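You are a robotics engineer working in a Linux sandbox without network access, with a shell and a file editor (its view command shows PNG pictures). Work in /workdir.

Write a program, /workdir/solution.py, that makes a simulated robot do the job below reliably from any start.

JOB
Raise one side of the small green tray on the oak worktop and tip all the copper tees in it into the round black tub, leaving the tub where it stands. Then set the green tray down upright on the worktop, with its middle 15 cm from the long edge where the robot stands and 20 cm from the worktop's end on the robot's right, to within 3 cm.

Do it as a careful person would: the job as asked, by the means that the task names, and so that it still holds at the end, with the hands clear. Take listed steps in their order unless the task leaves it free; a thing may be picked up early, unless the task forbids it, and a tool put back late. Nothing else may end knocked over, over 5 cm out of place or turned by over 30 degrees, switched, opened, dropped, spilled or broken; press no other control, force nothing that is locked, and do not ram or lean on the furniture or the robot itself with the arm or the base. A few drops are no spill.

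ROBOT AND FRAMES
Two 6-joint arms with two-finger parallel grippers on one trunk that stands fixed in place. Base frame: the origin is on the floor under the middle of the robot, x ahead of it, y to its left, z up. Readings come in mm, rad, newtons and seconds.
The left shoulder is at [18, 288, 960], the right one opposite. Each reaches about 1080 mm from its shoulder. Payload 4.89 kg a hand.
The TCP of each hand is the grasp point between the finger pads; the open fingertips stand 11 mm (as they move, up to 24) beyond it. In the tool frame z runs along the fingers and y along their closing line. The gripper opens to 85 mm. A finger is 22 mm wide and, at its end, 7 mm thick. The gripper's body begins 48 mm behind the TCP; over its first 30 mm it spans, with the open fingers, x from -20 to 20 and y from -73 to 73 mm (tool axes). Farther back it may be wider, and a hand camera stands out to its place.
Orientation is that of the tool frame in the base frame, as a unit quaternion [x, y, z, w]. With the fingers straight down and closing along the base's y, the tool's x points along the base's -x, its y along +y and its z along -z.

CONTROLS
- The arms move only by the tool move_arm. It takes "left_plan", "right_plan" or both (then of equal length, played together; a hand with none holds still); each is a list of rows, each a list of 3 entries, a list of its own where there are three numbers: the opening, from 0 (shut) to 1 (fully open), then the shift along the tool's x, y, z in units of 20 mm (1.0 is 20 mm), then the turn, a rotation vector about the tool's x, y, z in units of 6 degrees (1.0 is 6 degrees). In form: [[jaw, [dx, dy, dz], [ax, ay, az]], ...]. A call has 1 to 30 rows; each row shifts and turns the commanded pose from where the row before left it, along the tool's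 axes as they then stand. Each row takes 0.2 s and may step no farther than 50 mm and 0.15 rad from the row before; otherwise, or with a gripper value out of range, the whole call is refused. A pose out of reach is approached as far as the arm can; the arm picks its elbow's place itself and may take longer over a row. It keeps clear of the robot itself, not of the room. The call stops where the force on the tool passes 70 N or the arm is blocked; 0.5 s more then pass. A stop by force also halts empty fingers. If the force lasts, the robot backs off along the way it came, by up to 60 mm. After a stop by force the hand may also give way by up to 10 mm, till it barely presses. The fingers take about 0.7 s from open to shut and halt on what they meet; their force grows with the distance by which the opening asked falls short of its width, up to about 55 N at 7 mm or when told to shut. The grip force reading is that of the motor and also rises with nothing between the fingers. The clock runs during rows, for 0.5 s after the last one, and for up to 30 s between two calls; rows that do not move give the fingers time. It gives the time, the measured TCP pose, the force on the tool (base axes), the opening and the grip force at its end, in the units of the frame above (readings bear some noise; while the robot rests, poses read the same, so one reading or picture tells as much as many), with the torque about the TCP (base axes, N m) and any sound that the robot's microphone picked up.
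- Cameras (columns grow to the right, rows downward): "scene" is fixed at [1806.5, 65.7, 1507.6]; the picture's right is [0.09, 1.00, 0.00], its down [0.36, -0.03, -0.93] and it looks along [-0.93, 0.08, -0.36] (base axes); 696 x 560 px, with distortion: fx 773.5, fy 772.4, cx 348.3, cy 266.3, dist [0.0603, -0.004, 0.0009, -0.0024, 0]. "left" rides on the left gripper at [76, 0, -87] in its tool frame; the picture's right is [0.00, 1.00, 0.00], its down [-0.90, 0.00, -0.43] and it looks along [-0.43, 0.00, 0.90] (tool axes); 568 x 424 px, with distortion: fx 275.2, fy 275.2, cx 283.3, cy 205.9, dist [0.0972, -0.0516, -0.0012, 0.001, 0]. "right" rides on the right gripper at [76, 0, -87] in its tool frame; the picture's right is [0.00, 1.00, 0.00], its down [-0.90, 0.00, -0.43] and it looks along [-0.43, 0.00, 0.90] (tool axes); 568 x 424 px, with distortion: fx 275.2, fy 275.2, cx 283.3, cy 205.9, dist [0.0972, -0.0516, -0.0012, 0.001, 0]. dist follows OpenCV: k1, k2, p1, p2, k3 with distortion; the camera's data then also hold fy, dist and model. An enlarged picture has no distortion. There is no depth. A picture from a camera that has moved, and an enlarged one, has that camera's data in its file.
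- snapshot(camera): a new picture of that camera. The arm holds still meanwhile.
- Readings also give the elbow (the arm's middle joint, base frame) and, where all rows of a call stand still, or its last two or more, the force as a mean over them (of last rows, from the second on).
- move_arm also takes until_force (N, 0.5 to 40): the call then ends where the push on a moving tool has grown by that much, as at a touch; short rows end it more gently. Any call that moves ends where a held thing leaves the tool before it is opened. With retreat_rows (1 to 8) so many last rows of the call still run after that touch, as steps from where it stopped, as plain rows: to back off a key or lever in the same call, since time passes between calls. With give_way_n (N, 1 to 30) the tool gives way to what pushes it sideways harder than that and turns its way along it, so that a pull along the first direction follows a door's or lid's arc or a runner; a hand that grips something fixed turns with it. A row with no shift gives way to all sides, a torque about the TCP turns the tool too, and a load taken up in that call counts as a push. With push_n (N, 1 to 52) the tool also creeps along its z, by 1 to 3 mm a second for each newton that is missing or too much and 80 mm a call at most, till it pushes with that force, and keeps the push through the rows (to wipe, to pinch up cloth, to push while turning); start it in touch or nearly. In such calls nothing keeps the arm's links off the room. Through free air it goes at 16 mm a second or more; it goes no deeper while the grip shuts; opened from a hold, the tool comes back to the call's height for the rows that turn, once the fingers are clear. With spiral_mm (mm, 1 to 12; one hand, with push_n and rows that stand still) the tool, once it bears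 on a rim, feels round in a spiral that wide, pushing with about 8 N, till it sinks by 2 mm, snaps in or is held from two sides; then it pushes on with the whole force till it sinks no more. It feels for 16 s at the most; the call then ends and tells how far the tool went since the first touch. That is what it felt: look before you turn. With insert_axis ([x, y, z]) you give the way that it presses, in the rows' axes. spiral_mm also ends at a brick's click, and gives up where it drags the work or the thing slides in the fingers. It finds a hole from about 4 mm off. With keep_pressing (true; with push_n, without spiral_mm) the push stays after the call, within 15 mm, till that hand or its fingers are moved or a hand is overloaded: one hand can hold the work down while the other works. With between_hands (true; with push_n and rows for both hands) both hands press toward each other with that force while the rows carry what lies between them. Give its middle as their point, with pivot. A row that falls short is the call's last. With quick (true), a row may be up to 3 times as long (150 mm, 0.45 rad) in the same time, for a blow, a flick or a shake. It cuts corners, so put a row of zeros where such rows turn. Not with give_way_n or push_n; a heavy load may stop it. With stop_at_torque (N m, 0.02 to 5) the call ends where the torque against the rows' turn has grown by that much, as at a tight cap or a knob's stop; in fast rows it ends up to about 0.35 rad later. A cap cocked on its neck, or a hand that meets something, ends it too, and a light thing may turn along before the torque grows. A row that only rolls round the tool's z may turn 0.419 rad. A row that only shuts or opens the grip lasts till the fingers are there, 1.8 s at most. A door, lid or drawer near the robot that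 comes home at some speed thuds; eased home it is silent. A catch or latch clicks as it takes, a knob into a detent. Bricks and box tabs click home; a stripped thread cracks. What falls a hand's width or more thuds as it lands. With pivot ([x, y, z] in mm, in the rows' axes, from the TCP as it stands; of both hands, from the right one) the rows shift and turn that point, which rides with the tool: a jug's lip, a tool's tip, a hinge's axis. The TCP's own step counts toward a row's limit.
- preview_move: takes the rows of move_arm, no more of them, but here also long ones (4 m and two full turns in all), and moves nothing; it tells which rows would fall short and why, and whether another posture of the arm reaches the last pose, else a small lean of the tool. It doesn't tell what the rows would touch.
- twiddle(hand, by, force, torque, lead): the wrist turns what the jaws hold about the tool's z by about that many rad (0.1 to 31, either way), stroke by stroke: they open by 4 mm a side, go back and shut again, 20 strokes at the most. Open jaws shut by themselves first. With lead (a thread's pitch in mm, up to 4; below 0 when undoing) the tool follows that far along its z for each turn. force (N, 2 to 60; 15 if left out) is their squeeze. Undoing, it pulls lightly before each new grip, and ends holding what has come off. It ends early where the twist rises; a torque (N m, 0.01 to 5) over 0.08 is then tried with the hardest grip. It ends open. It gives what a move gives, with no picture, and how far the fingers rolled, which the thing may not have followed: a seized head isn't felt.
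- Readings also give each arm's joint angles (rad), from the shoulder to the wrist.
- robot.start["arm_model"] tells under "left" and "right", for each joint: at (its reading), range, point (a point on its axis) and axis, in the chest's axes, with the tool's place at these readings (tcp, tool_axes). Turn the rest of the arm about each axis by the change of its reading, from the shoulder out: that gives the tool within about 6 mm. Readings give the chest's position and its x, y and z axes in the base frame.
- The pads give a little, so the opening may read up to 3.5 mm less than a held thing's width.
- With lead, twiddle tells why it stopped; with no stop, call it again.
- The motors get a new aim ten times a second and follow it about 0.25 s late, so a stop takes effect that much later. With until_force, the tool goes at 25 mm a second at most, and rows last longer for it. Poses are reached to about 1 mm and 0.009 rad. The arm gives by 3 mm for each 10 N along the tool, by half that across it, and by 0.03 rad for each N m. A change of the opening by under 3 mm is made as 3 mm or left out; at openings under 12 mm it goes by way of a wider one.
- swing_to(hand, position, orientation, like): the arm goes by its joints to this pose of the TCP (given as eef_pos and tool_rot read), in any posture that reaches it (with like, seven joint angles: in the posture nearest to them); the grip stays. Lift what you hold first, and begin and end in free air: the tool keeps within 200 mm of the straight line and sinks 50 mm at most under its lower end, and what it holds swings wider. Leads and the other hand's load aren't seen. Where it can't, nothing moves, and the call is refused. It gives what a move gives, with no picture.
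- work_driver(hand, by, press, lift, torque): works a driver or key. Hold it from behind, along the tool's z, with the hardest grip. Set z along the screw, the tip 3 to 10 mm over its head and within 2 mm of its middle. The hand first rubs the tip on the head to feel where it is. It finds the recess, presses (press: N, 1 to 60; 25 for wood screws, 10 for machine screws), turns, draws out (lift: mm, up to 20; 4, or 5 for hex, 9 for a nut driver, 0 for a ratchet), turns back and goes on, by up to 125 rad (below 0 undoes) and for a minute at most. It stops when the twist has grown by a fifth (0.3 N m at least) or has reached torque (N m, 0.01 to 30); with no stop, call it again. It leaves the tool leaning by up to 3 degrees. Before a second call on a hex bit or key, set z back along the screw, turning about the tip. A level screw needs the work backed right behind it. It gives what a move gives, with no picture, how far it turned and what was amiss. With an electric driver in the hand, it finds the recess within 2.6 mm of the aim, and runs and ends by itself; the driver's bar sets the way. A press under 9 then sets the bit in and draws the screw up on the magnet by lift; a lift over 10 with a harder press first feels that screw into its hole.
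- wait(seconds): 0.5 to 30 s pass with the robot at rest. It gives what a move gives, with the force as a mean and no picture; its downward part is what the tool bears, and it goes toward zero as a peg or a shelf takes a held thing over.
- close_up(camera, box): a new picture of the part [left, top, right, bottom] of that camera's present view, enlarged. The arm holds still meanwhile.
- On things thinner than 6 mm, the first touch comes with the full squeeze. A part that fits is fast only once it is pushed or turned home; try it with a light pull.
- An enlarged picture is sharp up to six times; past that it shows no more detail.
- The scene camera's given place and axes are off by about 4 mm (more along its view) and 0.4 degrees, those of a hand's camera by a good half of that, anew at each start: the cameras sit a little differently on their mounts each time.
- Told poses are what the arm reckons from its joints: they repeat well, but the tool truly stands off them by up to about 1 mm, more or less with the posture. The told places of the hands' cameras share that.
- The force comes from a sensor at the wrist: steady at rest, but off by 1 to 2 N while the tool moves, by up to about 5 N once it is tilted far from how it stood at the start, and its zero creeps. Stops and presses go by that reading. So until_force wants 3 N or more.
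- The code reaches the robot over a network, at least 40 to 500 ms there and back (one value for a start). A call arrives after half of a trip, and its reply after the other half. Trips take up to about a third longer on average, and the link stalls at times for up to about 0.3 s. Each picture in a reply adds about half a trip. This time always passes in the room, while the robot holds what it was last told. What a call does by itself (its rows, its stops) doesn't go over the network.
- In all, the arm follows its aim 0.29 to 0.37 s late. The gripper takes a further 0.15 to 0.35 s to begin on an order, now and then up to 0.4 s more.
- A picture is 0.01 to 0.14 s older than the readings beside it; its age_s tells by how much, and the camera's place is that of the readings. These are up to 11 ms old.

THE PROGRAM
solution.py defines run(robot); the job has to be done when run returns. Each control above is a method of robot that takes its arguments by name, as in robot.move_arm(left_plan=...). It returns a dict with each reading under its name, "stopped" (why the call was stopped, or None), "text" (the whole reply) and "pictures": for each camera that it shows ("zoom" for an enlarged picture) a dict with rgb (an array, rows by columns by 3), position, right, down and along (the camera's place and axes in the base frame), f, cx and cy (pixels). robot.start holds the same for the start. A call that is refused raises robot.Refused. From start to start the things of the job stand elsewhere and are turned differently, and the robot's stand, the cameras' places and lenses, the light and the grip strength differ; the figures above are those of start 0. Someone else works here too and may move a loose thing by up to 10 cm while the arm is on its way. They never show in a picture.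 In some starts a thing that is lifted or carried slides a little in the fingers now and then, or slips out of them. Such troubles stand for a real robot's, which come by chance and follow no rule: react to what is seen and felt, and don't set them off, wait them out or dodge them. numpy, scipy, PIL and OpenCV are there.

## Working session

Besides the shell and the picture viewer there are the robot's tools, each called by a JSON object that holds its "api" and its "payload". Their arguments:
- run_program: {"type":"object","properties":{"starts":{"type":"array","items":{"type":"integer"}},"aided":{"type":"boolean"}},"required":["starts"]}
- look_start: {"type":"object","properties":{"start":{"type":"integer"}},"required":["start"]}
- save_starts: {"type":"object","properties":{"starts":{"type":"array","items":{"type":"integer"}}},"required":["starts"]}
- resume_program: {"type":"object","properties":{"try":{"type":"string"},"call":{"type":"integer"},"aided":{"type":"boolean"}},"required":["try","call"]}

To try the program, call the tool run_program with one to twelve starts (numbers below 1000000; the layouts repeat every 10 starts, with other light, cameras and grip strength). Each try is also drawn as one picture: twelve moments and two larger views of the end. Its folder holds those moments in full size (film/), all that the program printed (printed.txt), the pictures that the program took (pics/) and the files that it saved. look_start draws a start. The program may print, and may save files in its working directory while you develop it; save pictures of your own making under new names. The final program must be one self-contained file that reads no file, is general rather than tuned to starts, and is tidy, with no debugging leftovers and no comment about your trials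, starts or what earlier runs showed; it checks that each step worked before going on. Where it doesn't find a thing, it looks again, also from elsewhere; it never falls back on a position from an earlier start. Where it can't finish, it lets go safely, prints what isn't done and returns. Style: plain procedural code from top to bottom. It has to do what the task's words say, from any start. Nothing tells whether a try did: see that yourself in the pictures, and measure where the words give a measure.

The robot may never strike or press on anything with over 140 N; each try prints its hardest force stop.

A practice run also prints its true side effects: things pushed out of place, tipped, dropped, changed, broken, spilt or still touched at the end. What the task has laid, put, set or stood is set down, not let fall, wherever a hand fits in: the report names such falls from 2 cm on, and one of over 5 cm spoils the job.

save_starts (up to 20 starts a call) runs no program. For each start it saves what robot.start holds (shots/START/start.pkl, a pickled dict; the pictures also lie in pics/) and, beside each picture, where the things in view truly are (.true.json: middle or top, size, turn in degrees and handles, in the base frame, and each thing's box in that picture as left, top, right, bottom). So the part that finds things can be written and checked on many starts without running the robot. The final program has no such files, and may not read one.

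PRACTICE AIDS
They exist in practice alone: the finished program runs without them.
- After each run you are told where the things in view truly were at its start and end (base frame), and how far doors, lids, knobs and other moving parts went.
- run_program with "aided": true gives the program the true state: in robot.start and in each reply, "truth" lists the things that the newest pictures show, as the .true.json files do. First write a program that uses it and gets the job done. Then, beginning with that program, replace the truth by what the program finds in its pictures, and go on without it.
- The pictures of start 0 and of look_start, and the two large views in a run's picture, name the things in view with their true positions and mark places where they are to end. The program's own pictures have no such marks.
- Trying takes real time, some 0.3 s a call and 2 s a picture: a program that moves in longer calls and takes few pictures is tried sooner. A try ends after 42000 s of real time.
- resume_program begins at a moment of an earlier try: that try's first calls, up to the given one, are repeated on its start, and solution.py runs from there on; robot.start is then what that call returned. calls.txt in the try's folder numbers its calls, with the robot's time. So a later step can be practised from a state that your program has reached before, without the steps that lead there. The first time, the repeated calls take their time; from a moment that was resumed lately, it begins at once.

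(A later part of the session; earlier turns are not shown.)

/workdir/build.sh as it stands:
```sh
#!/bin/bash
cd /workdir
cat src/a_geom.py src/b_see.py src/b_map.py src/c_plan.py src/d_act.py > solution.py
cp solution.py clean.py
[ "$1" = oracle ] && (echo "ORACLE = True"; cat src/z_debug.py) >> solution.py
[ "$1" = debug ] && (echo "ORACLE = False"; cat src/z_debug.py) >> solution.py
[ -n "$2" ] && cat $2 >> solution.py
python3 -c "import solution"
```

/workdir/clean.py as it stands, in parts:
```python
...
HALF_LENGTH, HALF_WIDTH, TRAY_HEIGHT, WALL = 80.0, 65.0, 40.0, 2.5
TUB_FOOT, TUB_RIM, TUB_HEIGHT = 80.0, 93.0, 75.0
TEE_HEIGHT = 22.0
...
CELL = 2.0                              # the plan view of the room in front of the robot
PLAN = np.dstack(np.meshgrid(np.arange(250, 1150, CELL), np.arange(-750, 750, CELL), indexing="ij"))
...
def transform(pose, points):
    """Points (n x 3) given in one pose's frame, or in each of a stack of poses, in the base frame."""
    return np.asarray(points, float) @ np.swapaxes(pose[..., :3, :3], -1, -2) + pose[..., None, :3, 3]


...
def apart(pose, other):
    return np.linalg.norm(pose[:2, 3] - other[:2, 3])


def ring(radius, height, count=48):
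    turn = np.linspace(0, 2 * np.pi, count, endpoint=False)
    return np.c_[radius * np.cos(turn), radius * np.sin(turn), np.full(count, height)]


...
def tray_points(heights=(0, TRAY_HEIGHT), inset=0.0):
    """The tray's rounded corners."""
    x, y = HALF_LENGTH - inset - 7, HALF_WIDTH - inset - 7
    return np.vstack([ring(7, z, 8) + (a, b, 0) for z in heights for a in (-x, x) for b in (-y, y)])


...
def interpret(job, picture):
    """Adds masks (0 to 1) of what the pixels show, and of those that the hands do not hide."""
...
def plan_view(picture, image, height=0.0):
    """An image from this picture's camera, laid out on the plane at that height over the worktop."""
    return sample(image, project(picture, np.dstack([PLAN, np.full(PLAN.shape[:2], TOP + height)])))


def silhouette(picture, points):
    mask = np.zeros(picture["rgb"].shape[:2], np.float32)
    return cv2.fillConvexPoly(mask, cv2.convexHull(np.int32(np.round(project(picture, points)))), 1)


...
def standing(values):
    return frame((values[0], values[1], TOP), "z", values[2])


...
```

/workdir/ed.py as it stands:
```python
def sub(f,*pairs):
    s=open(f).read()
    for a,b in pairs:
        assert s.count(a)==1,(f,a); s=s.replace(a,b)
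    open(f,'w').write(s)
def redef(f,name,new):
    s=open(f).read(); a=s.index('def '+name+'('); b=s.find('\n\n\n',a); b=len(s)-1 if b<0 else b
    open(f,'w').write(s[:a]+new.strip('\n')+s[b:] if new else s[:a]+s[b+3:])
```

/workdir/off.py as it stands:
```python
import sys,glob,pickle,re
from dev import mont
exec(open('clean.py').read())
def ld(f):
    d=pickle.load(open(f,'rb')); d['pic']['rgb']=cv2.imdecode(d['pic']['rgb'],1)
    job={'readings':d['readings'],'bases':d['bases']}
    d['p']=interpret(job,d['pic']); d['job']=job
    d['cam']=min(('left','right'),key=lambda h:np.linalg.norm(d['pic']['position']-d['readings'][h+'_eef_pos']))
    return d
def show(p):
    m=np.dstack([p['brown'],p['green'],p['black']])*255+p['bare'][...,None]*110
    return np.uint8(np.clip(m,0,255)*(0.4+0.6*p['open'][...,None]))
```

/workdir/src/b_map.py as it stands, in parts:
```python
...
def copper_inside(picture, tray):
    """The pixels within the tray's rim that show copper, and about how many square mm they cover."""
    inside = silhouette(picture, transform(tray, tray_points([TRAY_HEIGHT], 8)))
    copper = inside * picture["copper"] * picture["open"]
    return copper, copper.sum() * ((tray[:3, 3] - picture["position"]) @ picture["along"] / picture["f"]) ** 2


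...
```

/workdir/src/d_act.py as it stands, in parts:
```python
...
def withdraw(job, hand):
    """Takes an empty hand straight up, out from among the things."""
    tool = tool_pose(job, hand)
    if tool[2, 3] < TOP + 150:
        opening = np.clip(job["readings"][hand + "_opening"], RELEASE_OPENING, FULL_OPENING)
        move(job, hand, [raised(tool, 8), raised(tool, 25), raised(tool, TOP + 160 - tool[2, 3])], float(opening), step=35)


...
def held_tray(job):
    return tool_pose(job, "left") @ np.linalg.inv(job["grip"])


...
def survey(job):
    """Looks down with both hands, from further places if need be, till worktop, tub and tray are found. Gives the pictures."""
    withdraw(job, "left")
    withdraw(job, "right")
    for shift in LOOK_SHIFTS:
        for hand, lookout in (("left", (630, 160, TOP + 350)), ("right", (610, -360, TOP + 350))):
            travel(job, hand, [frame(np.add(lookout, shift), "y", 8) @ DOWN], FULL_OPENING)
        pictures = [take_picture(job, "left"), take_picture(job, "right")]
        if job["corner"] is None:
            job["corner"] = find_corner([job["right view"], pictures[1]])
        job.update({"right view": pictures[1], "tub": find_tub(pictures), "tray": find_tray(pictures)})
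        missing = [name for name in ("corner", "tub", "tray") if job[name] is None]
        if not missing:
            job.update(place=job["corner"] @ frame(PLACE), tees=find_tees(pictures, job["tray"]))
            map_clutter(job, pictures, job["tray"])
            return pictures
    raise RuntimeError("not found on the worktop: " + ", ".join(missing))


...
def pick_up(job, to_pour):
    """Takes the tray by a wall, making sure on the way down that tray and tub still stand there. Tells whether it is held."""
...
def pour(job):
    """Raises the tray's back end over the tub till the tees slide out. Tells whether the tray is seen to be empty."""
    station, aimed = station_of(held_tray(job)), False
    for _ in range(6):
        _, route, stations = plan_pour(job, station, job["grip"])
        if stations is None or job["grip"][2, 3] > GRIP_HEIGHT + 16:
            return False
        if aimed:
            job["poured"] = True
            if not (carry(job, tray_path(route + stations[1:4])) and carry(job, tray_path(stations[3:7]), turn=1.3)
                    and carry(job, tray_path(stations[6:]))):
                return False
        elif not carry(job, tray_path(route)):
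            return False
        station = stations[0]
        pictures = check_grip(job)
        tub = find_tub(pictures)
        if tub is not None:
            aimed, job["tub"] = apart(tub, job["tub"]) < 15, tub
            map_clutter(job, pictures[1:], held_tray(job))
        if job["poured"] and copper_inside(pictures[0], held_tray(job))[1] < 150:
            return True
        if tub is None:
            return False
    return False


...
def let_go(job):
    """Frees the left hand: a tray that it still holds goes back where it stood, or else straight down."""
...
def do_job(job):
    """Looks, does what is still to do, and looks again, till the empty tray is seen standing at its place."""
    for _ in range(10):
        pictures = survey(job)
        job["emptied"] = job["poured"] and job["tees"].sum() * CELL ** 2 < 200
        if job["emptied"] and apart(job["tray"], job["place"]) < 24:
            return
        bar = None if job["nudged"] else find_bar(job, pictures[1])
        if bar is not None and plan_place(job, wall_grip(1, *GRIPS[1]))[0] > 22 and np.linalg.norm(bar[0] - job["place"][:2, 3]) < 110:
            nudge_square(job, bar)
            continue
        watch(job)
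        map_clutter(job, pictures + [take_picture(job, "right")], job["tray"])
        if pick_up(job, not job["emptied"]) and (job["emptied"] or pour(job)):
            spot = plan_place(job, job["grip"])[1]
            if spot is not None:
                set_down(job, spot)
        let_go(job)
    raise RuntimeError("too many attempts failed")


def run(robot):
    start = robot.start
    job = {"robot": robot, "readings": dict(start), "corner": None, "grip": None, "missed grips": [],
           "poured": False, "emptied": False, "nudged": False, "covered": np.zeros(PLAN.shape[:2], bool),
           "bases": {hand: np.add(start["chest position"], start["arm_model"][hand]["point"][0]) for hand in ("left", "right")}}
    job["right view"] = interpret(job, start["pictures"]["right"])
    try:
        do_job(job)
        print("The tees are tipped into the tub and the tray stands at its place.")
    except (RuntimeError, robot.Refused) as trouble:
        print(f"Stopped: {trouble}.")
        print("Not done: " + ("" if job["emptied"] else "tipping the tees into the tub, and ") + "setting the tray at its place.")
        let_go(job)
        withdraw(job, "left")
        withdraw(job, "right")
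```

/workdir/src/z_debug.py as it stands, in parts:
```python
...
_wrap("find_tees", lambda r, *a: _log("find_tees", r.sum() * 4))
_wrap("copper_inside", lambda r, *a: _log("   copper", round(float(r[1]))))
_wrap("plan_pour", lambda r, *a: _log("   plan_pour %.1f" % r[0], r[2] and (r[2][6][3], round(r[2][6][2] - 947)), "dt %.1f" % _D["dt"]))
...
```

View /workdir/runs/010_start48/film.png

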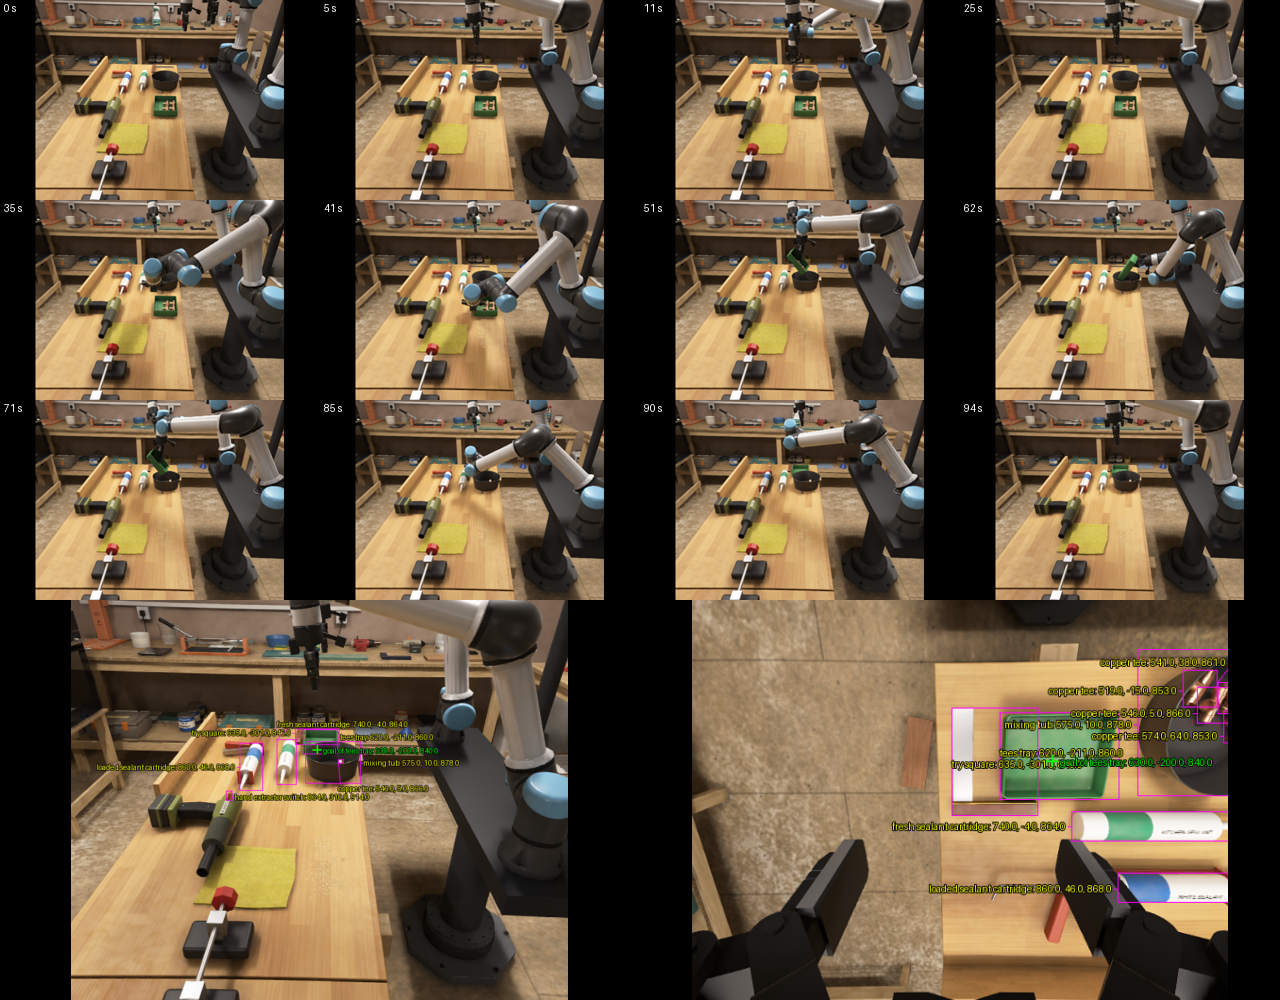

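```bash
cd /workdir && cat > /tmp/e8.py <<'E'
import sys; sys.path.insert(0,'/workdir')
from ed import *
redef('src/b_map.py','find_tees','''
def copper_within(picture, rim):
    """The pixels within the rim of a vessel that show copper, and about how many square mm they cover."""
    copper = silhouette(picture, rim) * picture["copper"] * picture["open"]
    return copper, copper.sum() * ((rim.mean(0) - picture["position"]) @ picture["along"] / picture["f"]) ** 2


def tray_mouth(tray):
    return transform(tray, tray_points([TRAY_HEIGHT], 8))


def find_tees(pictures, tray):
    """The cells of the plan view in which copper shows inside the standing tray."""
    copper = sum(plan_view(picture, copper_within(picture, tray_mouth(tray))[0], TEE_HEIGHT / 2) for picture in pictures)
    return cv2.morphologyEx(np.uint8(copper > 0.5), cv2.MORPH_OPEN, np.ones((3, 3))) > 0


def tees_show_in_tub(pictures, tub):
    mouth = transform(tub, ring(TUB_RIM - 8, TUB_HEIGHT))
    return max(copper_within(dict(picture, open=picture["open"] * (1 - picture["black"])), mouth)[1] for picture in pictures) > 200
''')
redef('src/b_map.py','copper_inside','')
sub('src/d_act.py',('copper_inside(pictures[0], held_tray(job))','copper_within(pictures[0], tray_mouth(held_tray(job)))'),
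('''        if job["emptied"] and apart(job["tray"], job["place"]) < 24:
            return
''','''        job["to do"] = {"tipping the tees into the tub": not (job["emptied"] and tees_show_in_tub(pictures, job["tub"])),
                        "setting the tray at its place": apart(job["tray"], job["place"]) > 24}
        if job["emptied"] and not job["to do"]["setting the tray at its place"]:
            return
'''))
s=open('src/d_act.py').read()
E
python3 - <<'E'
import sys; sys.path.insert(0,'/workdir')
exec(open('/tmp/e8.py').read().split("sub('src/d_act.py'")[0])
sub('src/d_act.py',('copper_inside(pictures[0], held_tray(job))','copper_within(pictures[0], tray_mouth(held_tray(job)))'),
('''        job["emptied"] = job["poured"] and job["tees"].sum() * CELL ** 2 < 200
        if job["emptied"] and apart(job["tray"], job["place"]) < 24:
            return
''','''        empty = job["poured"] and job["tees"].sum() * CELL ** 2 < 200
        job.update(tipped=empty and tees_show_in_tub(pictures, job["tub"]), placed=empty and apart(job["tray"], job["place"]) < 24)
        if job["placed"]:
            return
'''),
('pick_up(job, not job["emptied"]) and (job["emptied"] or pour(job))','pick_up(job, not empty) and (empty or pour(job))'))
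redef('src/d_act.py','run','''
def run(robot):
    start = robot.start
    job = {"robot": robot, "readings": dict(start), "corner": None, "grip": None, "missed grips": [],
           "nudged": False, "poured": False, "tipped": False, "placed": False, "covered": np.zeros(PLAN.shape[:2], bool),
           "bases": {hand: np.add(start["chest position"], start["arm_model"][hand]["point"][0]) for hand in ("left", "right")}}
    job["right view"] = interpret(job, start["pictures"]["right"])
    try:
        do_job(job)
    except (RuntimeError, robot.Refused) as trouble:
        print(f"Stopped: {trouble}.")
        let_go(job)
        withdraw(job, "left")
        withdraw(job, "right")
    print("Done: the tees are in the tub." if job["tipped"] else "Not done: the tees were not seen to have gone into the tub.")
    print("Done: the empty tray stands at its place." if job["placed"] else "Not done: the empty tray was not seen at its place.")
''')
sub('src/z_debug.py',('"copper_inside"','"copper_within"'))
E
./build.sh debug && cat > v2.py <<'E'
exec(open("off.py").read())
for r in sys.argv[1:]:
    fs=sorted(glob.glob(r+'/p*.pkl')); o=[]
    for pair in (fs[1:3],fs[-2:]):
        D=[ld(f) for f in pair]; t=D[1]['truth']['mixing tub']['centre']; mouth=transform(standing((*t[:2],0)), ring(TUB_RIM - 8, TUB_HEIGHT))
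        o.append([round(copper_within(dict(d['p'], open=d['p']["open"] * (1 - d['p']["black"])), mouth)[1]) for d in D])
    print(r[-2:],o,end=' | ')
E
python3 v2.py runs/010_start* runs/007_start3[0-5]
```

```text
40 [[0, 0], [2185, 4757]] | 41 [[0, 0], [2920, 259]] | 42 [[0, 0], [3577, 3068]] | 43 [[0, 0], [3363, 4669]] | 44 [[0, 0], [3490, 3764]] | 45 [[0, 0], [0, 0]] | 46 [[0, 0], [3334, 2109]] | 47 [[0, 0], [2804, 3717]] | 48 [[0, 0], [3355, 2025]] | 49 [[0, 0], [3020, 2492]] | 30 [[0, 0], [3199, 3455]] | 31 [[0, 0], [3115, 369]] | 32 [[0, 0], [2949, 4355]] | 34 [[0, 0], [3440, 3262]] | 35 [[0, 0], [3128, 4146]] | 
```

{"api": "run_program", "payload": {"starts": [100,101,102,103,104,105,106,107,108,109]}}

```text
start 100: the program ran to its end; ended at 71 s after 39 calls; force stops 0; side effects: none; picture: runs/011_start100/film.png
truly, at the start (base frame, mm): tees tray middle [709.0, 250.0, 860.0], turned 90.0 degrees; mixing tub middle [696.0, -29.0, 878.0], turned 79.0 degrees; copper tee middle [668.0, 214.0, 852.0], turned 86.0 degrees; copper tee middle [706.0, 217.0, 852.0], turned 90.0 degrees; copper tee middle [670.0, 268.0, 852.0], turned 91.0 degrees; copper tee middle [709.0, 271.0, 852.0], turned 90.0 degrees; oak worktop top [830.0, 150.0, 840.0], turned 90.0 degrees
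truly, at the end (base frame, mm): tees tray middle [682.0, -250.0, 860.0], turned -90.0 degrees; mixing tub middle [691.0, -22.0, 878.0], turned 78.0 degrees; copper tee middle [651.0, 10.0, 861.0], turned -160.0 degrees; copper tee middle [697.0, 25.0, 853.0], turned 163.0 degrees; copper tee middle [662.0, -57.0, 853.0], turned -151.0 degrees; copper tee middle [712.0, -19.0, 853.0], turned -114.0 degrees; oak worktop top [830.0, 150.0, 840.0], turned 90.0 degrees; try square middle [730.0, -340.0, 846.0], turned 90.0 degrees; hand extractor switch middle [914.0, 260.0, 914.0], turned to -0.0 degrees (shut 0.0, open 40.0)
truly, parts that move: hand extractor switch turns from 0 (shut) to 40 (open) degrees: -0 at the start, -0 to -0 on the way, -0 at the end; seam puller knob turns from 0 (shut) to 360 (open) degrees: 0 at the start, 0 to 0 on the way, 0 at the end; sealant gun trigger turns from 0 (shut) to 22 (open) degrees: -0 at the start, -0 to -0 on the way, -0 at the end
Done: the tees are in the tub.
Done: the empty tray stands at its place.

start 101: the program ran to its end; ended at 90 s after 50 calls; force stops 0; side effects: none; picture: runs/011_start101/film.png
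truly, at the start (base frame, mm): tees tray middle [576.0, 300.0, 860.0], turned 90.0 degrees; mixing tub middle [600.0, 65.0, 878.0], turned 89.0 degrees; copper tee middle [535.0, 264.0, 852.0], turned 86.0 degrees; copper tee middle [573.0, 267.0, 852.0], turned 90.0 degrees; copper tee middle [537.0, 318.0, 852.0], turned 91.0 degrees; copper tee middle [576.0, 321.0, 852.0], turned 90.0 degrees; oak worktop top [780.0, 200.0, 840.0], turned 90.0 degrees
truly, at the end (base frame, mm): tees tray middle [629.0, -201.0, 860.0], turned -100.0 degrees; mixing tub middle [592.0, 68.0, 878.0], turned 87.0 degrees; copper tee middle [566.0, 120.0, 853.0], turned -85.0 degrees; copper tee middle [622.0, 108.0, 853.0], turned -179.0 degrees; copper tee middle [575.0, 53.0, 853.0], turned 26.0 degrees; copper tee middle [613.0, 81.0, 853.0], turned 99.0 degrees; oak worktop top [780.0, 200.0, 840.0], turned 90.0 degrees; try square middle [630.0, -307.0, 846.0], turned 90.0 degrees; hand extractor switch middle [864.0, 310.0, 914.0], turned to -0.0 degrees (shut 0.0, open 40.0); fresh sealant cartridge middle [736.0, -4.0, 864.0], turned 90.0 degrees; loaded sealant cartridge middle [856.0, 46.0, 868.0], turned 90.0 degrees
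truly, parts that move: hand extractor switch turns from 0 (shut) to 40 (open) degrees: -0 at the start, -0 to -0 on the way, -0 at the end; sealant gun trigger turns from 0 (shut) to 22 (open) degrees: -0 at the start, -0 to -0 on the way, -0 at the end
Done: the tees are in the tub.
Done: the empty tray stands at its place.

start 102: the program ran to its end; ended at 66 s after 38 calls; force stops 0; side effects: none; picture: runs/011_start102/film.png
truly, at the start (base frame, mm): tees tray middle [620.0, 221.0, 860.0], turned 90.0 degrees; mixing tub middle [572.0, -16.0, 878.0], turned -128.0 degrees; copper tee middle [579.0, 185.0, 852.0], turned 86.0 degrees; copper tee middle [617.0, 189.0, 852.0], turned 90.0 degrees; copper tee middle [581.0, 239.0, 852.0], turned 91.0 degrees; copper tee middle [620.0, 242.0, 852.0], turned 90.0 degrees; oak worktop top [780.0, 150.0, 840.0], turned 90.0 degrees
truly, at the end (base frame, mm): tees tray middle [628.0, -252.0, 860.0], turned 90.0 degrees; mixing tub middle [566.0, -14.0, 878.0], turned -127.0 degrees; copper tee middle [544.0, 6.0, 860.0], turned 18.0 degrees; copper tee middle [500.0, 3.0, 868.0], turned 70.0 degrees; copper tee middle [602.0, -48.0, 853.0], turned 87.0 degrees; copper tee middle [523.0, -44.0, 853.0], turned -23.0 degrees; oak worktop top [780.0, 150.0, 840.0], turned 90.0 degrees; try square middle [641.0, -369.0, 846.0], turned 90.0 degrees; hand extractor switch middle [864.0, 260.0, 914.0], turned to -0.0 degrees (shut 0.0, open 40.0); fresh sealant cartridge middle [780.0, -83.0, 864.0], turned 90.0 degrees; hand extractor middle [928.0, 371.0, 871.0], turned 90.0 degrees
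truly, parts that move: hand extractor switch turns from 0 (shut) to 40 (open) degrees: -0 at the start, -0 to -0 on the way, -0 at the end; sealant gun trigger turns from 0 (shut) to 22 (open) degrees: -0 at the start, -0 to -0 on the way, -0 at the end
Done: the tees are in the tub.
Done: the empty tray stands at its place.

start 103: the program ran to its end; ended at 78 s after 38 calls; force stops 0; side effects: none; picture: runs/011_start103/film.png
truly, at the start (base frame, mm): tees tray middle [670.0, 150.0, 860.0], turned 90.0 degrees; mixing tub middle [648.0, -71.0, 878.0], turned -70.0 degrees; copper tee middle [629.0, 114.0, 852.0], turned 86.0 degrees; copper tee middle [667.0, 117.0, 852.0], turned 90.0 degrees; copper tee middle [631.0, 168.0, 852.0], turned 91.0 degrees; copper tee middle [670.0, 171.0, 852.0], turned 90.0 degrees; oak worktop top [830.0, 100.0, 840.0], turned 90.0 degrees
truly, at the end (base frame, mm): tees tray middle [679.0, -299.0, 860.0], turned -86.0 degrees; mixing tub middle [645.0, -71.0, 878.0], turned -70.0 degrees; copper tee middle [600.0, -101.0, 861.0], turned -35.0 degrees; copper tee middle [611.0, -28.0, 853.0], turned -137.0 degrees; copper tee middle [652.0, -119.0, 860.0], turned -115.0 degrees; copper tee middle [599.0, -76.0, 860.0], turned -35.0 degrees; oak worktop top [830.0, 100.0, 840.0], turned 90.0 degrees; try square middle [691.0, -440.0, 846.0], turned 90.0 degrees; hand extractor switch middle [914.0, 210.0, 914.0], turned to -0.0 degrees (shut 0.0, open 40.0); fresh sealant cartridge middle [830.0, -154.0, 864.0], turned 90.0 degrees
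truly, parts that move: hand extractor switch turns from 0 (shut) to 40 (open) degrees: -0 at the start, -0 to -0 on the way, -0 at the end; sealant gun trigger turns from 0 (shut) to 22 (open) degrees: -0 at the start, -0 to -0 on the way, -0 at the end
Done: the tees are in the tub.
Done: the empty tray stands at its place.

start 104: the program ran to its end; ended at 101 s after 50 calls; force stops 0; side effects: none; picture: runs/011_start104/film.png
truly, at the start (base frame, mm): tees tray middle [584.0, 250.0, 860.0], turned 90.0 degrees; mixing tub middle [583.0, -23.0, 878.0], turned 7.0 degrees; copper tee middle [543.0, 214.0, 852.0], turned 86.0 degrees; copper tee middle [581.0, 217.0, 852.0], turned 90.0 degrees; copper tee middle [545.0, 268.0, 852.0], turned 91.0 degrees; copper tee middle [584.0, 271.0, 852.0], turned 90.0 degrees; oak worktop top [780.0, 150.0, 840.0], turned 90.0 degrees
truly, at the end (base frame, mm): tees tray middle [634.0, -255.0, 860.0], turned -91.0 degrees; mixing tub middle [578.0, -22.0, 878.0], turned 7.0 degrees; copper tee middle [539.0, 34.0, 860.0], turned -147.0 degrees; copper tee middle [577.0, 14.0, 861.0], turned -130.0 degrees; copper tee middle [524.0, -3.0, 861.0], turned 15.0 degrees; copper tee middle [569.0, -52.0, 853.0], turned 157.0 degrees; oak worktop top [780.0, 150.0, 840.0], turned 90.0 degrees; try square middle [642.0, -352.0, 846.0], turned 90.0 degrees; hand extractor switch middle [864.0, 260.0, 914.0], turned to -0.0 degrees (shut 0.0, open 40.0); fresh sealant cartridge middle [744.0, -54.0, 864.0], turned 90.0 degrees; hand extractor middle [928.0, 371.0, 871.0], turned 90.0 degrees; loaded sealant cartridge middle [864.0, -4.0, 868.0], turned 90.0 degrees
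truly, parts that move: hand extractor switch turns from 0 (shut) to 40 (open) degrees: -0 at the start, -0 to -0 on the way, -0 at the end; sealant gun trigger turns from 0 (shut) to 22 (open) degrees: -0 at the start, -0 to -0 on the way, -0 at the end; seam puller knob turns from 0 (shut) to 360 (open) degrees: 0 at the start, 0 to 0 on the way, 0 at the end
Done: the tees are in the tub.
Done: the empty tray stands at its place.

start 105: the program ran to its end; ended at 68 s after 38 calls; force stops 0; side effects: none; picture: runs/011_start105/film.png
truly, at the start (base frame, mm): tees tray middle [670.0, 240.0, 860.0], turned 90.0 degrees; mixing tub middle [616.0, -14.0, 878.0], turned 76.0 degrees; copper tee middle [629.0, 204.0, 852.0], turned 86.0 degrees; copper tee middle [667.0, 207.0, 852.0], turned 90.0 degrees; copper tee middle [631.0, 258.0, 852.0], turned 91.0 degrees; copper tee middle [670.0, 261.0, 852.0], turned 90.0 degrees; oak worktop top [830.0, 100.0, 840.0], turned 90.0 degrees
truly, at the end (base frame, mm): tees tray middle [679.0, -303.0, 860.0], turned -90.0 degrees; mixing tub middle [608.0, -14.0, 878.0], turned 75.0 degrees; copper tee middle [592.0, 38.0, 853.0], turned -79.0 degrees; copper tee middle [566.0, 12.0, 862.0], turned 178.0 degrees; copper tee middle [637.0, 33.0, 853.0], turned 173.0 degrees; copper tee middle [548.0, -32.0, 860.0], turned -67.0 degrees; oak worktop top [830.0, 100.0, 840.0], turned 90.0 degrees; try square middle [691.0, -350.0, 846.0], turned 90.0 degrees; hand extractor switch middle [914.0, 210.0, 914.0], turned to -0.0 degrees (shut 0.0, open 40.0)
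truly, parts that move: hand extractor switch turns from 0 (shut) to 40 (open) degrees: -0 at the start, -0 to -0 on the way, -0 at the end; seam puller knob turns from 0 (shut) to 360 (open) degrees: 0 at the start, 0 to 0 on the way, 0 at the end; sealant gun trigger turns from 0 (shut) to 22 (open) degrees: -0 at the start, -0 to -0 on the way, -0 at the end
Done: the tees are in the tub.
Done: the empty tray stands at its place.

start 106: the program ran to its end; ended at 69 s after 38 calls; force stops 0; side effects: none; picture: runs/011_start106/film.png
truly, at the start (base frame, mm): tees tray middle [656.0, 250.0, 860.0], turned 90.0 degrees; mixing tub middle [593.0, 12.0, 878.0], turned -82.0 degrees; copper tee middle [615.0, 214.0, 852.0], turned 86.0 degrees; copper tee middle [653.0, 217.0, 852.0], turned 90.0 degrees; copper tee middle [617.0, 268.0, 852.0], turned 91.0 degrees; copper tee middle [656.0, 271.0, 852.0], turned 90.0 degrees; oak worktop top [780.0, 150.0, 840.0], turned 90.0 degrees; try square middle [677.0, -340.0, 846.0], turned 90.0 degrees
truly, at the end (base frame, mm): tees tray middle [630.0, -254.0, 860.0], turned -100.0 degrees; mixing tub middle [585.0, 13.0, 878.0], turned -83.0 degrees; copper tee middle [545.0, -5.0, 860.0], turned -74.0 degrees; copper tee middle [556.0, 69.0, 853.0], turned 18.0 degrees; copper tee middle [577.0, -2.0, 861.0], turned 72.0 degrees; copper tee middle [569.0, 37.0, 853.0], turned 160.0 degrees; oak worktop top [780.0, 150.0, 840.0], turned 90.0 degrees; try square middle [677.0, -340.0, 846.0], turned 90.0 degrees; hand extractor switch middle [864.0, 260.0, 914.0], turned to -0.0 degrees (shut 0.0, open 40.0); hand extractor middle [928.0, 371.0, 871.0], turned 90.0 degrees
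truly, parts that move: hand extractor switch turns from 0 (shut) to 40 (open) degrees: -0 at the start, -0 to -0 on the way, -0 at the end; seam puller knob turns from 0 (shut) to 360 (open) degrees: 0 at the start, 0 to 0 on the way, 0 at the end; sealant gun trigger turns from 0 (shut) to 22 (open) degrees: -0 at the start, -0 to -0 on the way, -0 at the end
Done: the tees are in the tub.
Done: the empty tray stands at its place.

start 107: the program ran to its end; ended at 66 s after 38 calls; force stops 0; side effects: none; picture: runs/011_start107/film.png
truly, at the start (base frame, mm): tees tray middle [620.0, 198.0, 860.0], turned 90.0 degrees; mixing tub middle [598.0, -32.0, 878.0], turned -82.0 degrees; copper tee middle [579.0, 162.0, 852.0], turned 86.0 degrees; copper tee middle [617.0, 165.0, 852.0], turned 90.0 degrees; copper tee middle [581.0, 216.0, 852.0], turned 91.0 degrees; copper tee middle [620.0, 219.0, 852.0], turned 90.0 degrees; oak worktop top [780.0, 150.0, 840.0], turned 90.0 degrees
truly, at the end (base frame, mm): tees tray middle [626.0, -252.0, 860.0], turned 90.0 degrees; mixing tub middle [589.0, -29.0, 878.0], turned -82.0 degrees; copper tee middle [590.0, 24.0, 853.0], turned -30.0 degrees; copper tee middle [578.0, -80.0, 853.0], turned 32.0 degrees; copper tee middle [549.0, -8.0, 853.0], turned -92.0 degrees; copper tee middle [528.0, -39.0, 853.0], turned 141.0 degrees; oak worktop top [780.0, 150.0, 840.0], turned 90.0 degrees; try square middle [641.0, -392.0, 846.0], turned 90.0 degrees; hand extractor switch middle [864.0, 260.0, 914.0], turned to -0.0 degrees (shut 0.0, open 40.0); fresh sealant cartridge middle [780.0, -106.0, 864.0], turned 90.0 degrees; hand extractor middle [928.0, 371.0, 871.0], turned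 90.0 degrees
truly, parts that move: hand extractor switch turns from 0 (shut) to 40 (open) degrees: -0 at the start, -0 to -0 on the way, -0 at the end; sealant gun trigger turns from 0 (shut) to 22 (open) degrees: -0 at the start, -0 to -0 on the way, -0 at the end
Done: the tees are in the tub.
Done: the empty tray stands at its place.

start 108: the program ran to its end; ended at 85 s after 50 calls; force stops 0; side effects: none; picture: runs/011_start108/film.png
truly, at the start (base frame, mm): tees tray middle [580.0, 300.0, 860.0], turned 90.0 degrees; mixing tub middle [581.0, 6.0, 878.0], turned -81.0 degrees; copper tee middle [539.0, 264.0, 852.0], turned 86.0 degrees; copper tee middle [577.0, 267.0, 852.0], turned 90.0 degrees; copper tee middle [541.0, 318.0, 852.0], turned 91.0 degrees; copper tee middle [580.0, 321.0, 852.0], turned 90.0 degrees; oak worktop top [780.0, 200.0, 840.0], turned 90.0 degrees
truly, at the end (base frame, mm): tees tray middle [618.0, -209.0, 860.0], turned 90.0 degrees; mixing tub middle [576.0, 8.0, 878.0], turned -80.0 degrees; copper tee middle [589.0, 46.0, 853.0], turned 88.0 degrees; copper tee middle [580.0, -33.0, 861.0], turned 9.0 degrees; copper tee middle [540.0, 36.0, 853.0], turned -143.0 degrees; copper tee middle [525.0, 6.0, 860.0], turned -37.0 degrees; oak worktop top [780.0, 200.0, 840.0], turned 90.0 degrees; try square middle [631.0, -303.0, 846.0], turned 90.0 degrees; hand extractor switch middle [864.0, 310.0, 914.0], turned to -0.0 degrees (shut 0.0, open 40.0); fresh sealant cartridge middle [740.0, -4.0, 864.0], turned 90.0 degrees; loaded sealant cartridge middle [860.0, 46.0, 868.0], turned 90.0 degrees
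truly, parts that move: hand extractor switch turns from 0 (shut) to 40 (open) degrees: -0 at the start, -0 to -0 on the way, -0 at the end; sealant gun trigger turns from 0 (shut) to 22 (open) degrees: -0 at the start, -0 to -0 on the way, -0 at the end; seam puller knob turns from 0 (shut) to 360 (open) degrees: 0 at the start, 0 to 0 on the way, 0 at the end
Done: the tees are in the tub.
Done: the empty tray stands at its place.

start 109: the program ran to its end; ended at 78 s after 38 calls; force stops 0; side effects: none; picture: runs/011_start109/film.png
truly, at the start (base frame, mm): tees tray middle [620.0, 216.0, 860.0], turned 90.0 degrees; mixing tub middle [589.0, -8.0, 878.0], turned 147.0 degrees; copper tee middle [579.0, 180.0, 852.0], turned 86.0 degrees; copper tee middle [617.0, 183.0, 852.0], turned 90.0 degrees; copper tee middle [581.0, 234.0, 852.0], turned 91.0 degrees; copper tee middle [620.0, 237.0, 852.0], turned 90.0 degrees; oak worktop top [780.0, 150.0, 840.0], turned 90.0 degrees
truly, at the end (base frame, mm): tees tray middle [635.0, -247.0, 860.0], turned -90.0 degrees; mixing tub middle [578.0, -8.0, 878.0], turned 146.0 degrees; copper tee middle [515.0, -2.0, 861.0], turned -44.0 degrees; copper tee middle [587.0, 46.0, 853.0], turned -163.0 degrees; copper tee middle [537.0, -42.0, 853.0], turned 136.0 degrees; copper tee middle [585.0, 8.0, 861.0], turned 127.0 degrees; oak worktop top [780.0, 150.0, 840.0], turned 90.0 degrees; try square middle [641.0, -374.0, 846.0], turned 90.0 degrees; hand extractor switch middle [864.0, 260.0, 914.0], turned to -0.0 degrees (shut 0.0, open 40.0); fresh sealant cartridge middle [780.0, -88.0, 864.0], turned 90.0 degrees; hand extractor middle [928.0, 371.0, 871.0], turned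 90.0 degrees
truly, parts that move: hand extractor switch turns from 0 (shut) to 40 (open) degrees: -0 at the start, -0 to -0 on the way, -0 at the end; sealant gun trigger turns from 0 (shut) to 22 (open) degrees: -0 at the start, -0 to -0 on the way, -0 at the end
Done: the tees are in the tub.
Done: the empty tray stands at its place.
```

```bash
cd /workdir && ls && ls runs | tail -5 && ls runs/011 && wc -l src/*.py solution.py && cat build.sh
```

```text
aided1.py
an1.py
build.sh
clean.py
dev.py
ed.py
kin.py
off.py
pics
runs
shots
solution.py
src
srch.py
start0
summ.py
t_g.py
t_off.py
t_plan.py
t_see.py
v1.py
v2.py
011_start105
011_start106
011_start107
011_start108
011_start109ls: cannot access 'runs/011': No such file or directory
```

```bash
cd /workdir; for d in runs/011/*/; do echo == $d; ls $d | head -20 | tr '\n' ' '; echo; grep -E "leant|blocked|out of reach|None" $d/log.txt | head -5; done
```

```text
== runs/011/*/
ls: cannot access 'runs/011/*/': No such file or directory
grep: runs/011/*//log.txt: No such file or directory
```

```bash
cd /workdir && cat build.sh; wc -l src/*.py solution.py; for d in runs/011_*/; do echo == $d; ls $d | head -20 | tr '\n' ' '; echo; grep -E "leant|blocked|out of reach|None" $d/log.txt | head -5; done
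```

```text
#!/bin/bash
cd /workdir
cat src/a_geom.py src/b_see.py src/b_map.py src/c_plan.py src/d_act.py > solution.py
cp solution.py clean.py
[ "$1" = oracle ] && (echo "ORACLE = True"; cat src/z_debug.py) >> solution.py
[ "$1" = debug ] && (echo "ORACLE = False"; cat src/z_debug.py) >> solution.py
[ -n "$2" ] && cat $2 >> solution.py
python3 -c "import solution"
  119 src/a_geom.py
   57 src/b_map.py
  213 src/b_see.py
  111 src/c_plan.py
  228 src/d_act.py
   69 src/z_debug.py
  798 solution.py
 1595 total
== runs/011_start100/
calls.txt film film.png log.txt p01.pkl p02.pkl p03.pkl p04.pkl p05.pkl p06.pkl p07.pkl p08.pkl p09.pkl p10.pkl p11.pkl p12.pkl p13.pkl p14.pkl p15.pkl p16.pkl 
find_tub 3 (695.7 -30.0 840.0 h-360.0) None
find_tray 3 (713.9 251.6 840.0 h-90.1) None
find_bar [[811.0, -274.0], [811.0, -414.0]] None
   plan_pour -inf None dt 0.1
   plan_pour -inf None dt 0.1
== runs/011_start101/
calls.txt film film.png log.txt p01.pkl p02.pkl p03.pkl p04.pkl p05.pkl p06.pkl p07.pkl p08.pkl p09.pkl p10.pkl p11.pkl p12.pkl p13.pkl p14.pkl p15.pkl p16.pkl 
find_tub 3 (600.5 64.5 840.0 h-360.0) None
find_tray 3 (576.5 301.7 840.0 h-90.3) None
find_bar [[678.0, -218.0], [678.0, -362.0]] None
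   plan_place 145.6 None dt 0.1
find_bar [[675.0, -218.0], [675.0, -362.0]] None
== runs/011_start102/
calls.txt film film.png log.txt p01.pkl p02.pkl p03.pkl p04.pkl p05.pkl p06.pkl p07.pkl p08.pkl p09.pkl p10.pkl p11.pkl p12.pkl p13.pkl p14.pkl p15.pkl p16.pkl 
find_tub 3 (569.9 -15.4 840.0 h-360.0) None
find_tray 3 (620.9 220.9 840.0 h-89.9) None
find_bar [[713.0, -300.0], [713.0, -440.0]] None
   plan_pour -inf None dt 0.1
find_tub 6 (571.7 -13.8 840.0 h-360.0) None
== runs/011_start103/
calls.txt film film.png log.txt p01.pkl p02.pkl p03.pkl p04.pkl p05.pkl p06.pkl p07.pkl p08.pkl p09.pkl p10.pkl p11.pkl p12.pkl p13.pkl p14.pkl p15.pkl p16.pkl 
find_tub 3 (648.4 -69.9 840.0 h-360.0) None
find_tray 3 (672.6 153.8 840.0 h-90.0) None
find_bar [[767.0, -368.0], [767.0, -498.0]] None
   plan_pour -inf None dt 0.1
   plan_pour -inf None dt 0.1
== runs/011_start104/
calls.txt film film.png log.txt p01.pkl p02.pkl p03.pkl p04.pkl p05.pkl p06.pkl p07.pkl p08.pkl p09.pkl p10.pkl p11.pkl p12.pkl p13.pkl p14.pkl p15.pkl p16.pkl 
find_tub 3 (584.8 -22.4 840.0 h-360.0) None
find_tray 3 (585.2 253.7 840.0 h-89.9) None
find_bar [[688.0, -272.0], [688.0, -418.0]] None
   plan_place 145.6 None dt 0.1
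find_bar [[688.0, -264.0], [688.0, -410.0]] None
== runs/011_start105/
calls.txt film film.png log.txt p01.pkl p02.pkl p03.pkl p04.pkl p05.pkl p06.pkl p07.pkl p08.pkl p09.pkl p10.pkl p11.pkl p12.pkl p13.pkl p14.pkl p15.pkl p16.pkl 
find_tub 3 (615.1 -14.3 840.0 h-360.0) None
find_tray 3 (672.9 241.1 840.0 h-90.1) None
find_bar [[767.0, -278.0], [767.0, -426.0]] None
find_tub 6 (613.5 -16.9 840.0 h-360.0) None
find_tub 8 (613.6 -17.5 840.0 h-360.0) None
== runs/011_start106/
calls.txt film film.png log.txt p01.pkl p02.pkl p03.pkl p04.pkl p05.pkl p06.pkl p07.pkl p08.pkl p09.pkl p10.pkl p11.pkl p12.pkl p13.pkl p14.pkl p15.pkl p16.pkl 
find_tub 3 (592.8 13.1 840.0 h-360.0) None
find_tray 3 (656.6 249.3 840.0 h-89.9) None
find_bar [[758.0, -268.0], [758.0, -412.0]] None
   plan_pour -inf None dt 0.1
   plan_pour -inf None dt 0.1
== runs/011_start107/
calls.txt film film.png log.txt p01.pkl p02.pkl p03.pkl p04.pkl p05.pkl p06.pkl p07.pkl p08.pkl p09.pkl p10.pkl p11.pkl p12.pkl p13.pkl p14.pkl p15.pkl p16.pkl 
find_tub 3 (598.9 -32.7 840.0 h-360.0) None
find_tray 3 (624.6 197.1 840.0 h-90.0) None
find_bar [[718.0, -320.0], [718.0, -450.0]] None
   plan_pour -inf None dt 0.1
   plan_pour -inf None dt 0.1
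== runs/011_start108/
calls.txt film film.png log.txt p01.pkl p02.pkl p03.pkl p04.pkl p05.pkl p06.pkl p07.pkl p08.pkl p09.pkl p10.pkl p11.pkl p12.pkl p13.pkl p14.pkl p15.pkl p16.pkl 
find_tub 3 (577.0 7.9 840.0 h-360.0) None
find_tray 3 (573.8 301.7 840.0 h-89.8) None
find_bar [[677.0, -216.0], [677.0, -362.0]] None
   plan_place 145.6 None dt 0.1
find_bar [[678.0, -220.0], [678.0, -364.0]] None
== runs/011_start109/
calls.txt film film.png log.txt p01.pkl p02.pkl p03.pkl p04.pkl p05.pkl p06.pkl p07.pkl p08.pkl p09.pkl p10.pkl p11.pkl p12.pkl p13.pkl p14.pkl p15.pkl p16.pkl 
find_tub 3 (588.8 -6.8 840.0 h-360.0) None
find_tray 3 (618.9 215.9 840.0 h-89.9) None
find_bar [[723.0, -304.0], [723.0, -446.0]] None
   plan_pour -inf None dt 0.1
   plan_pour -inf None dt 0.1
```

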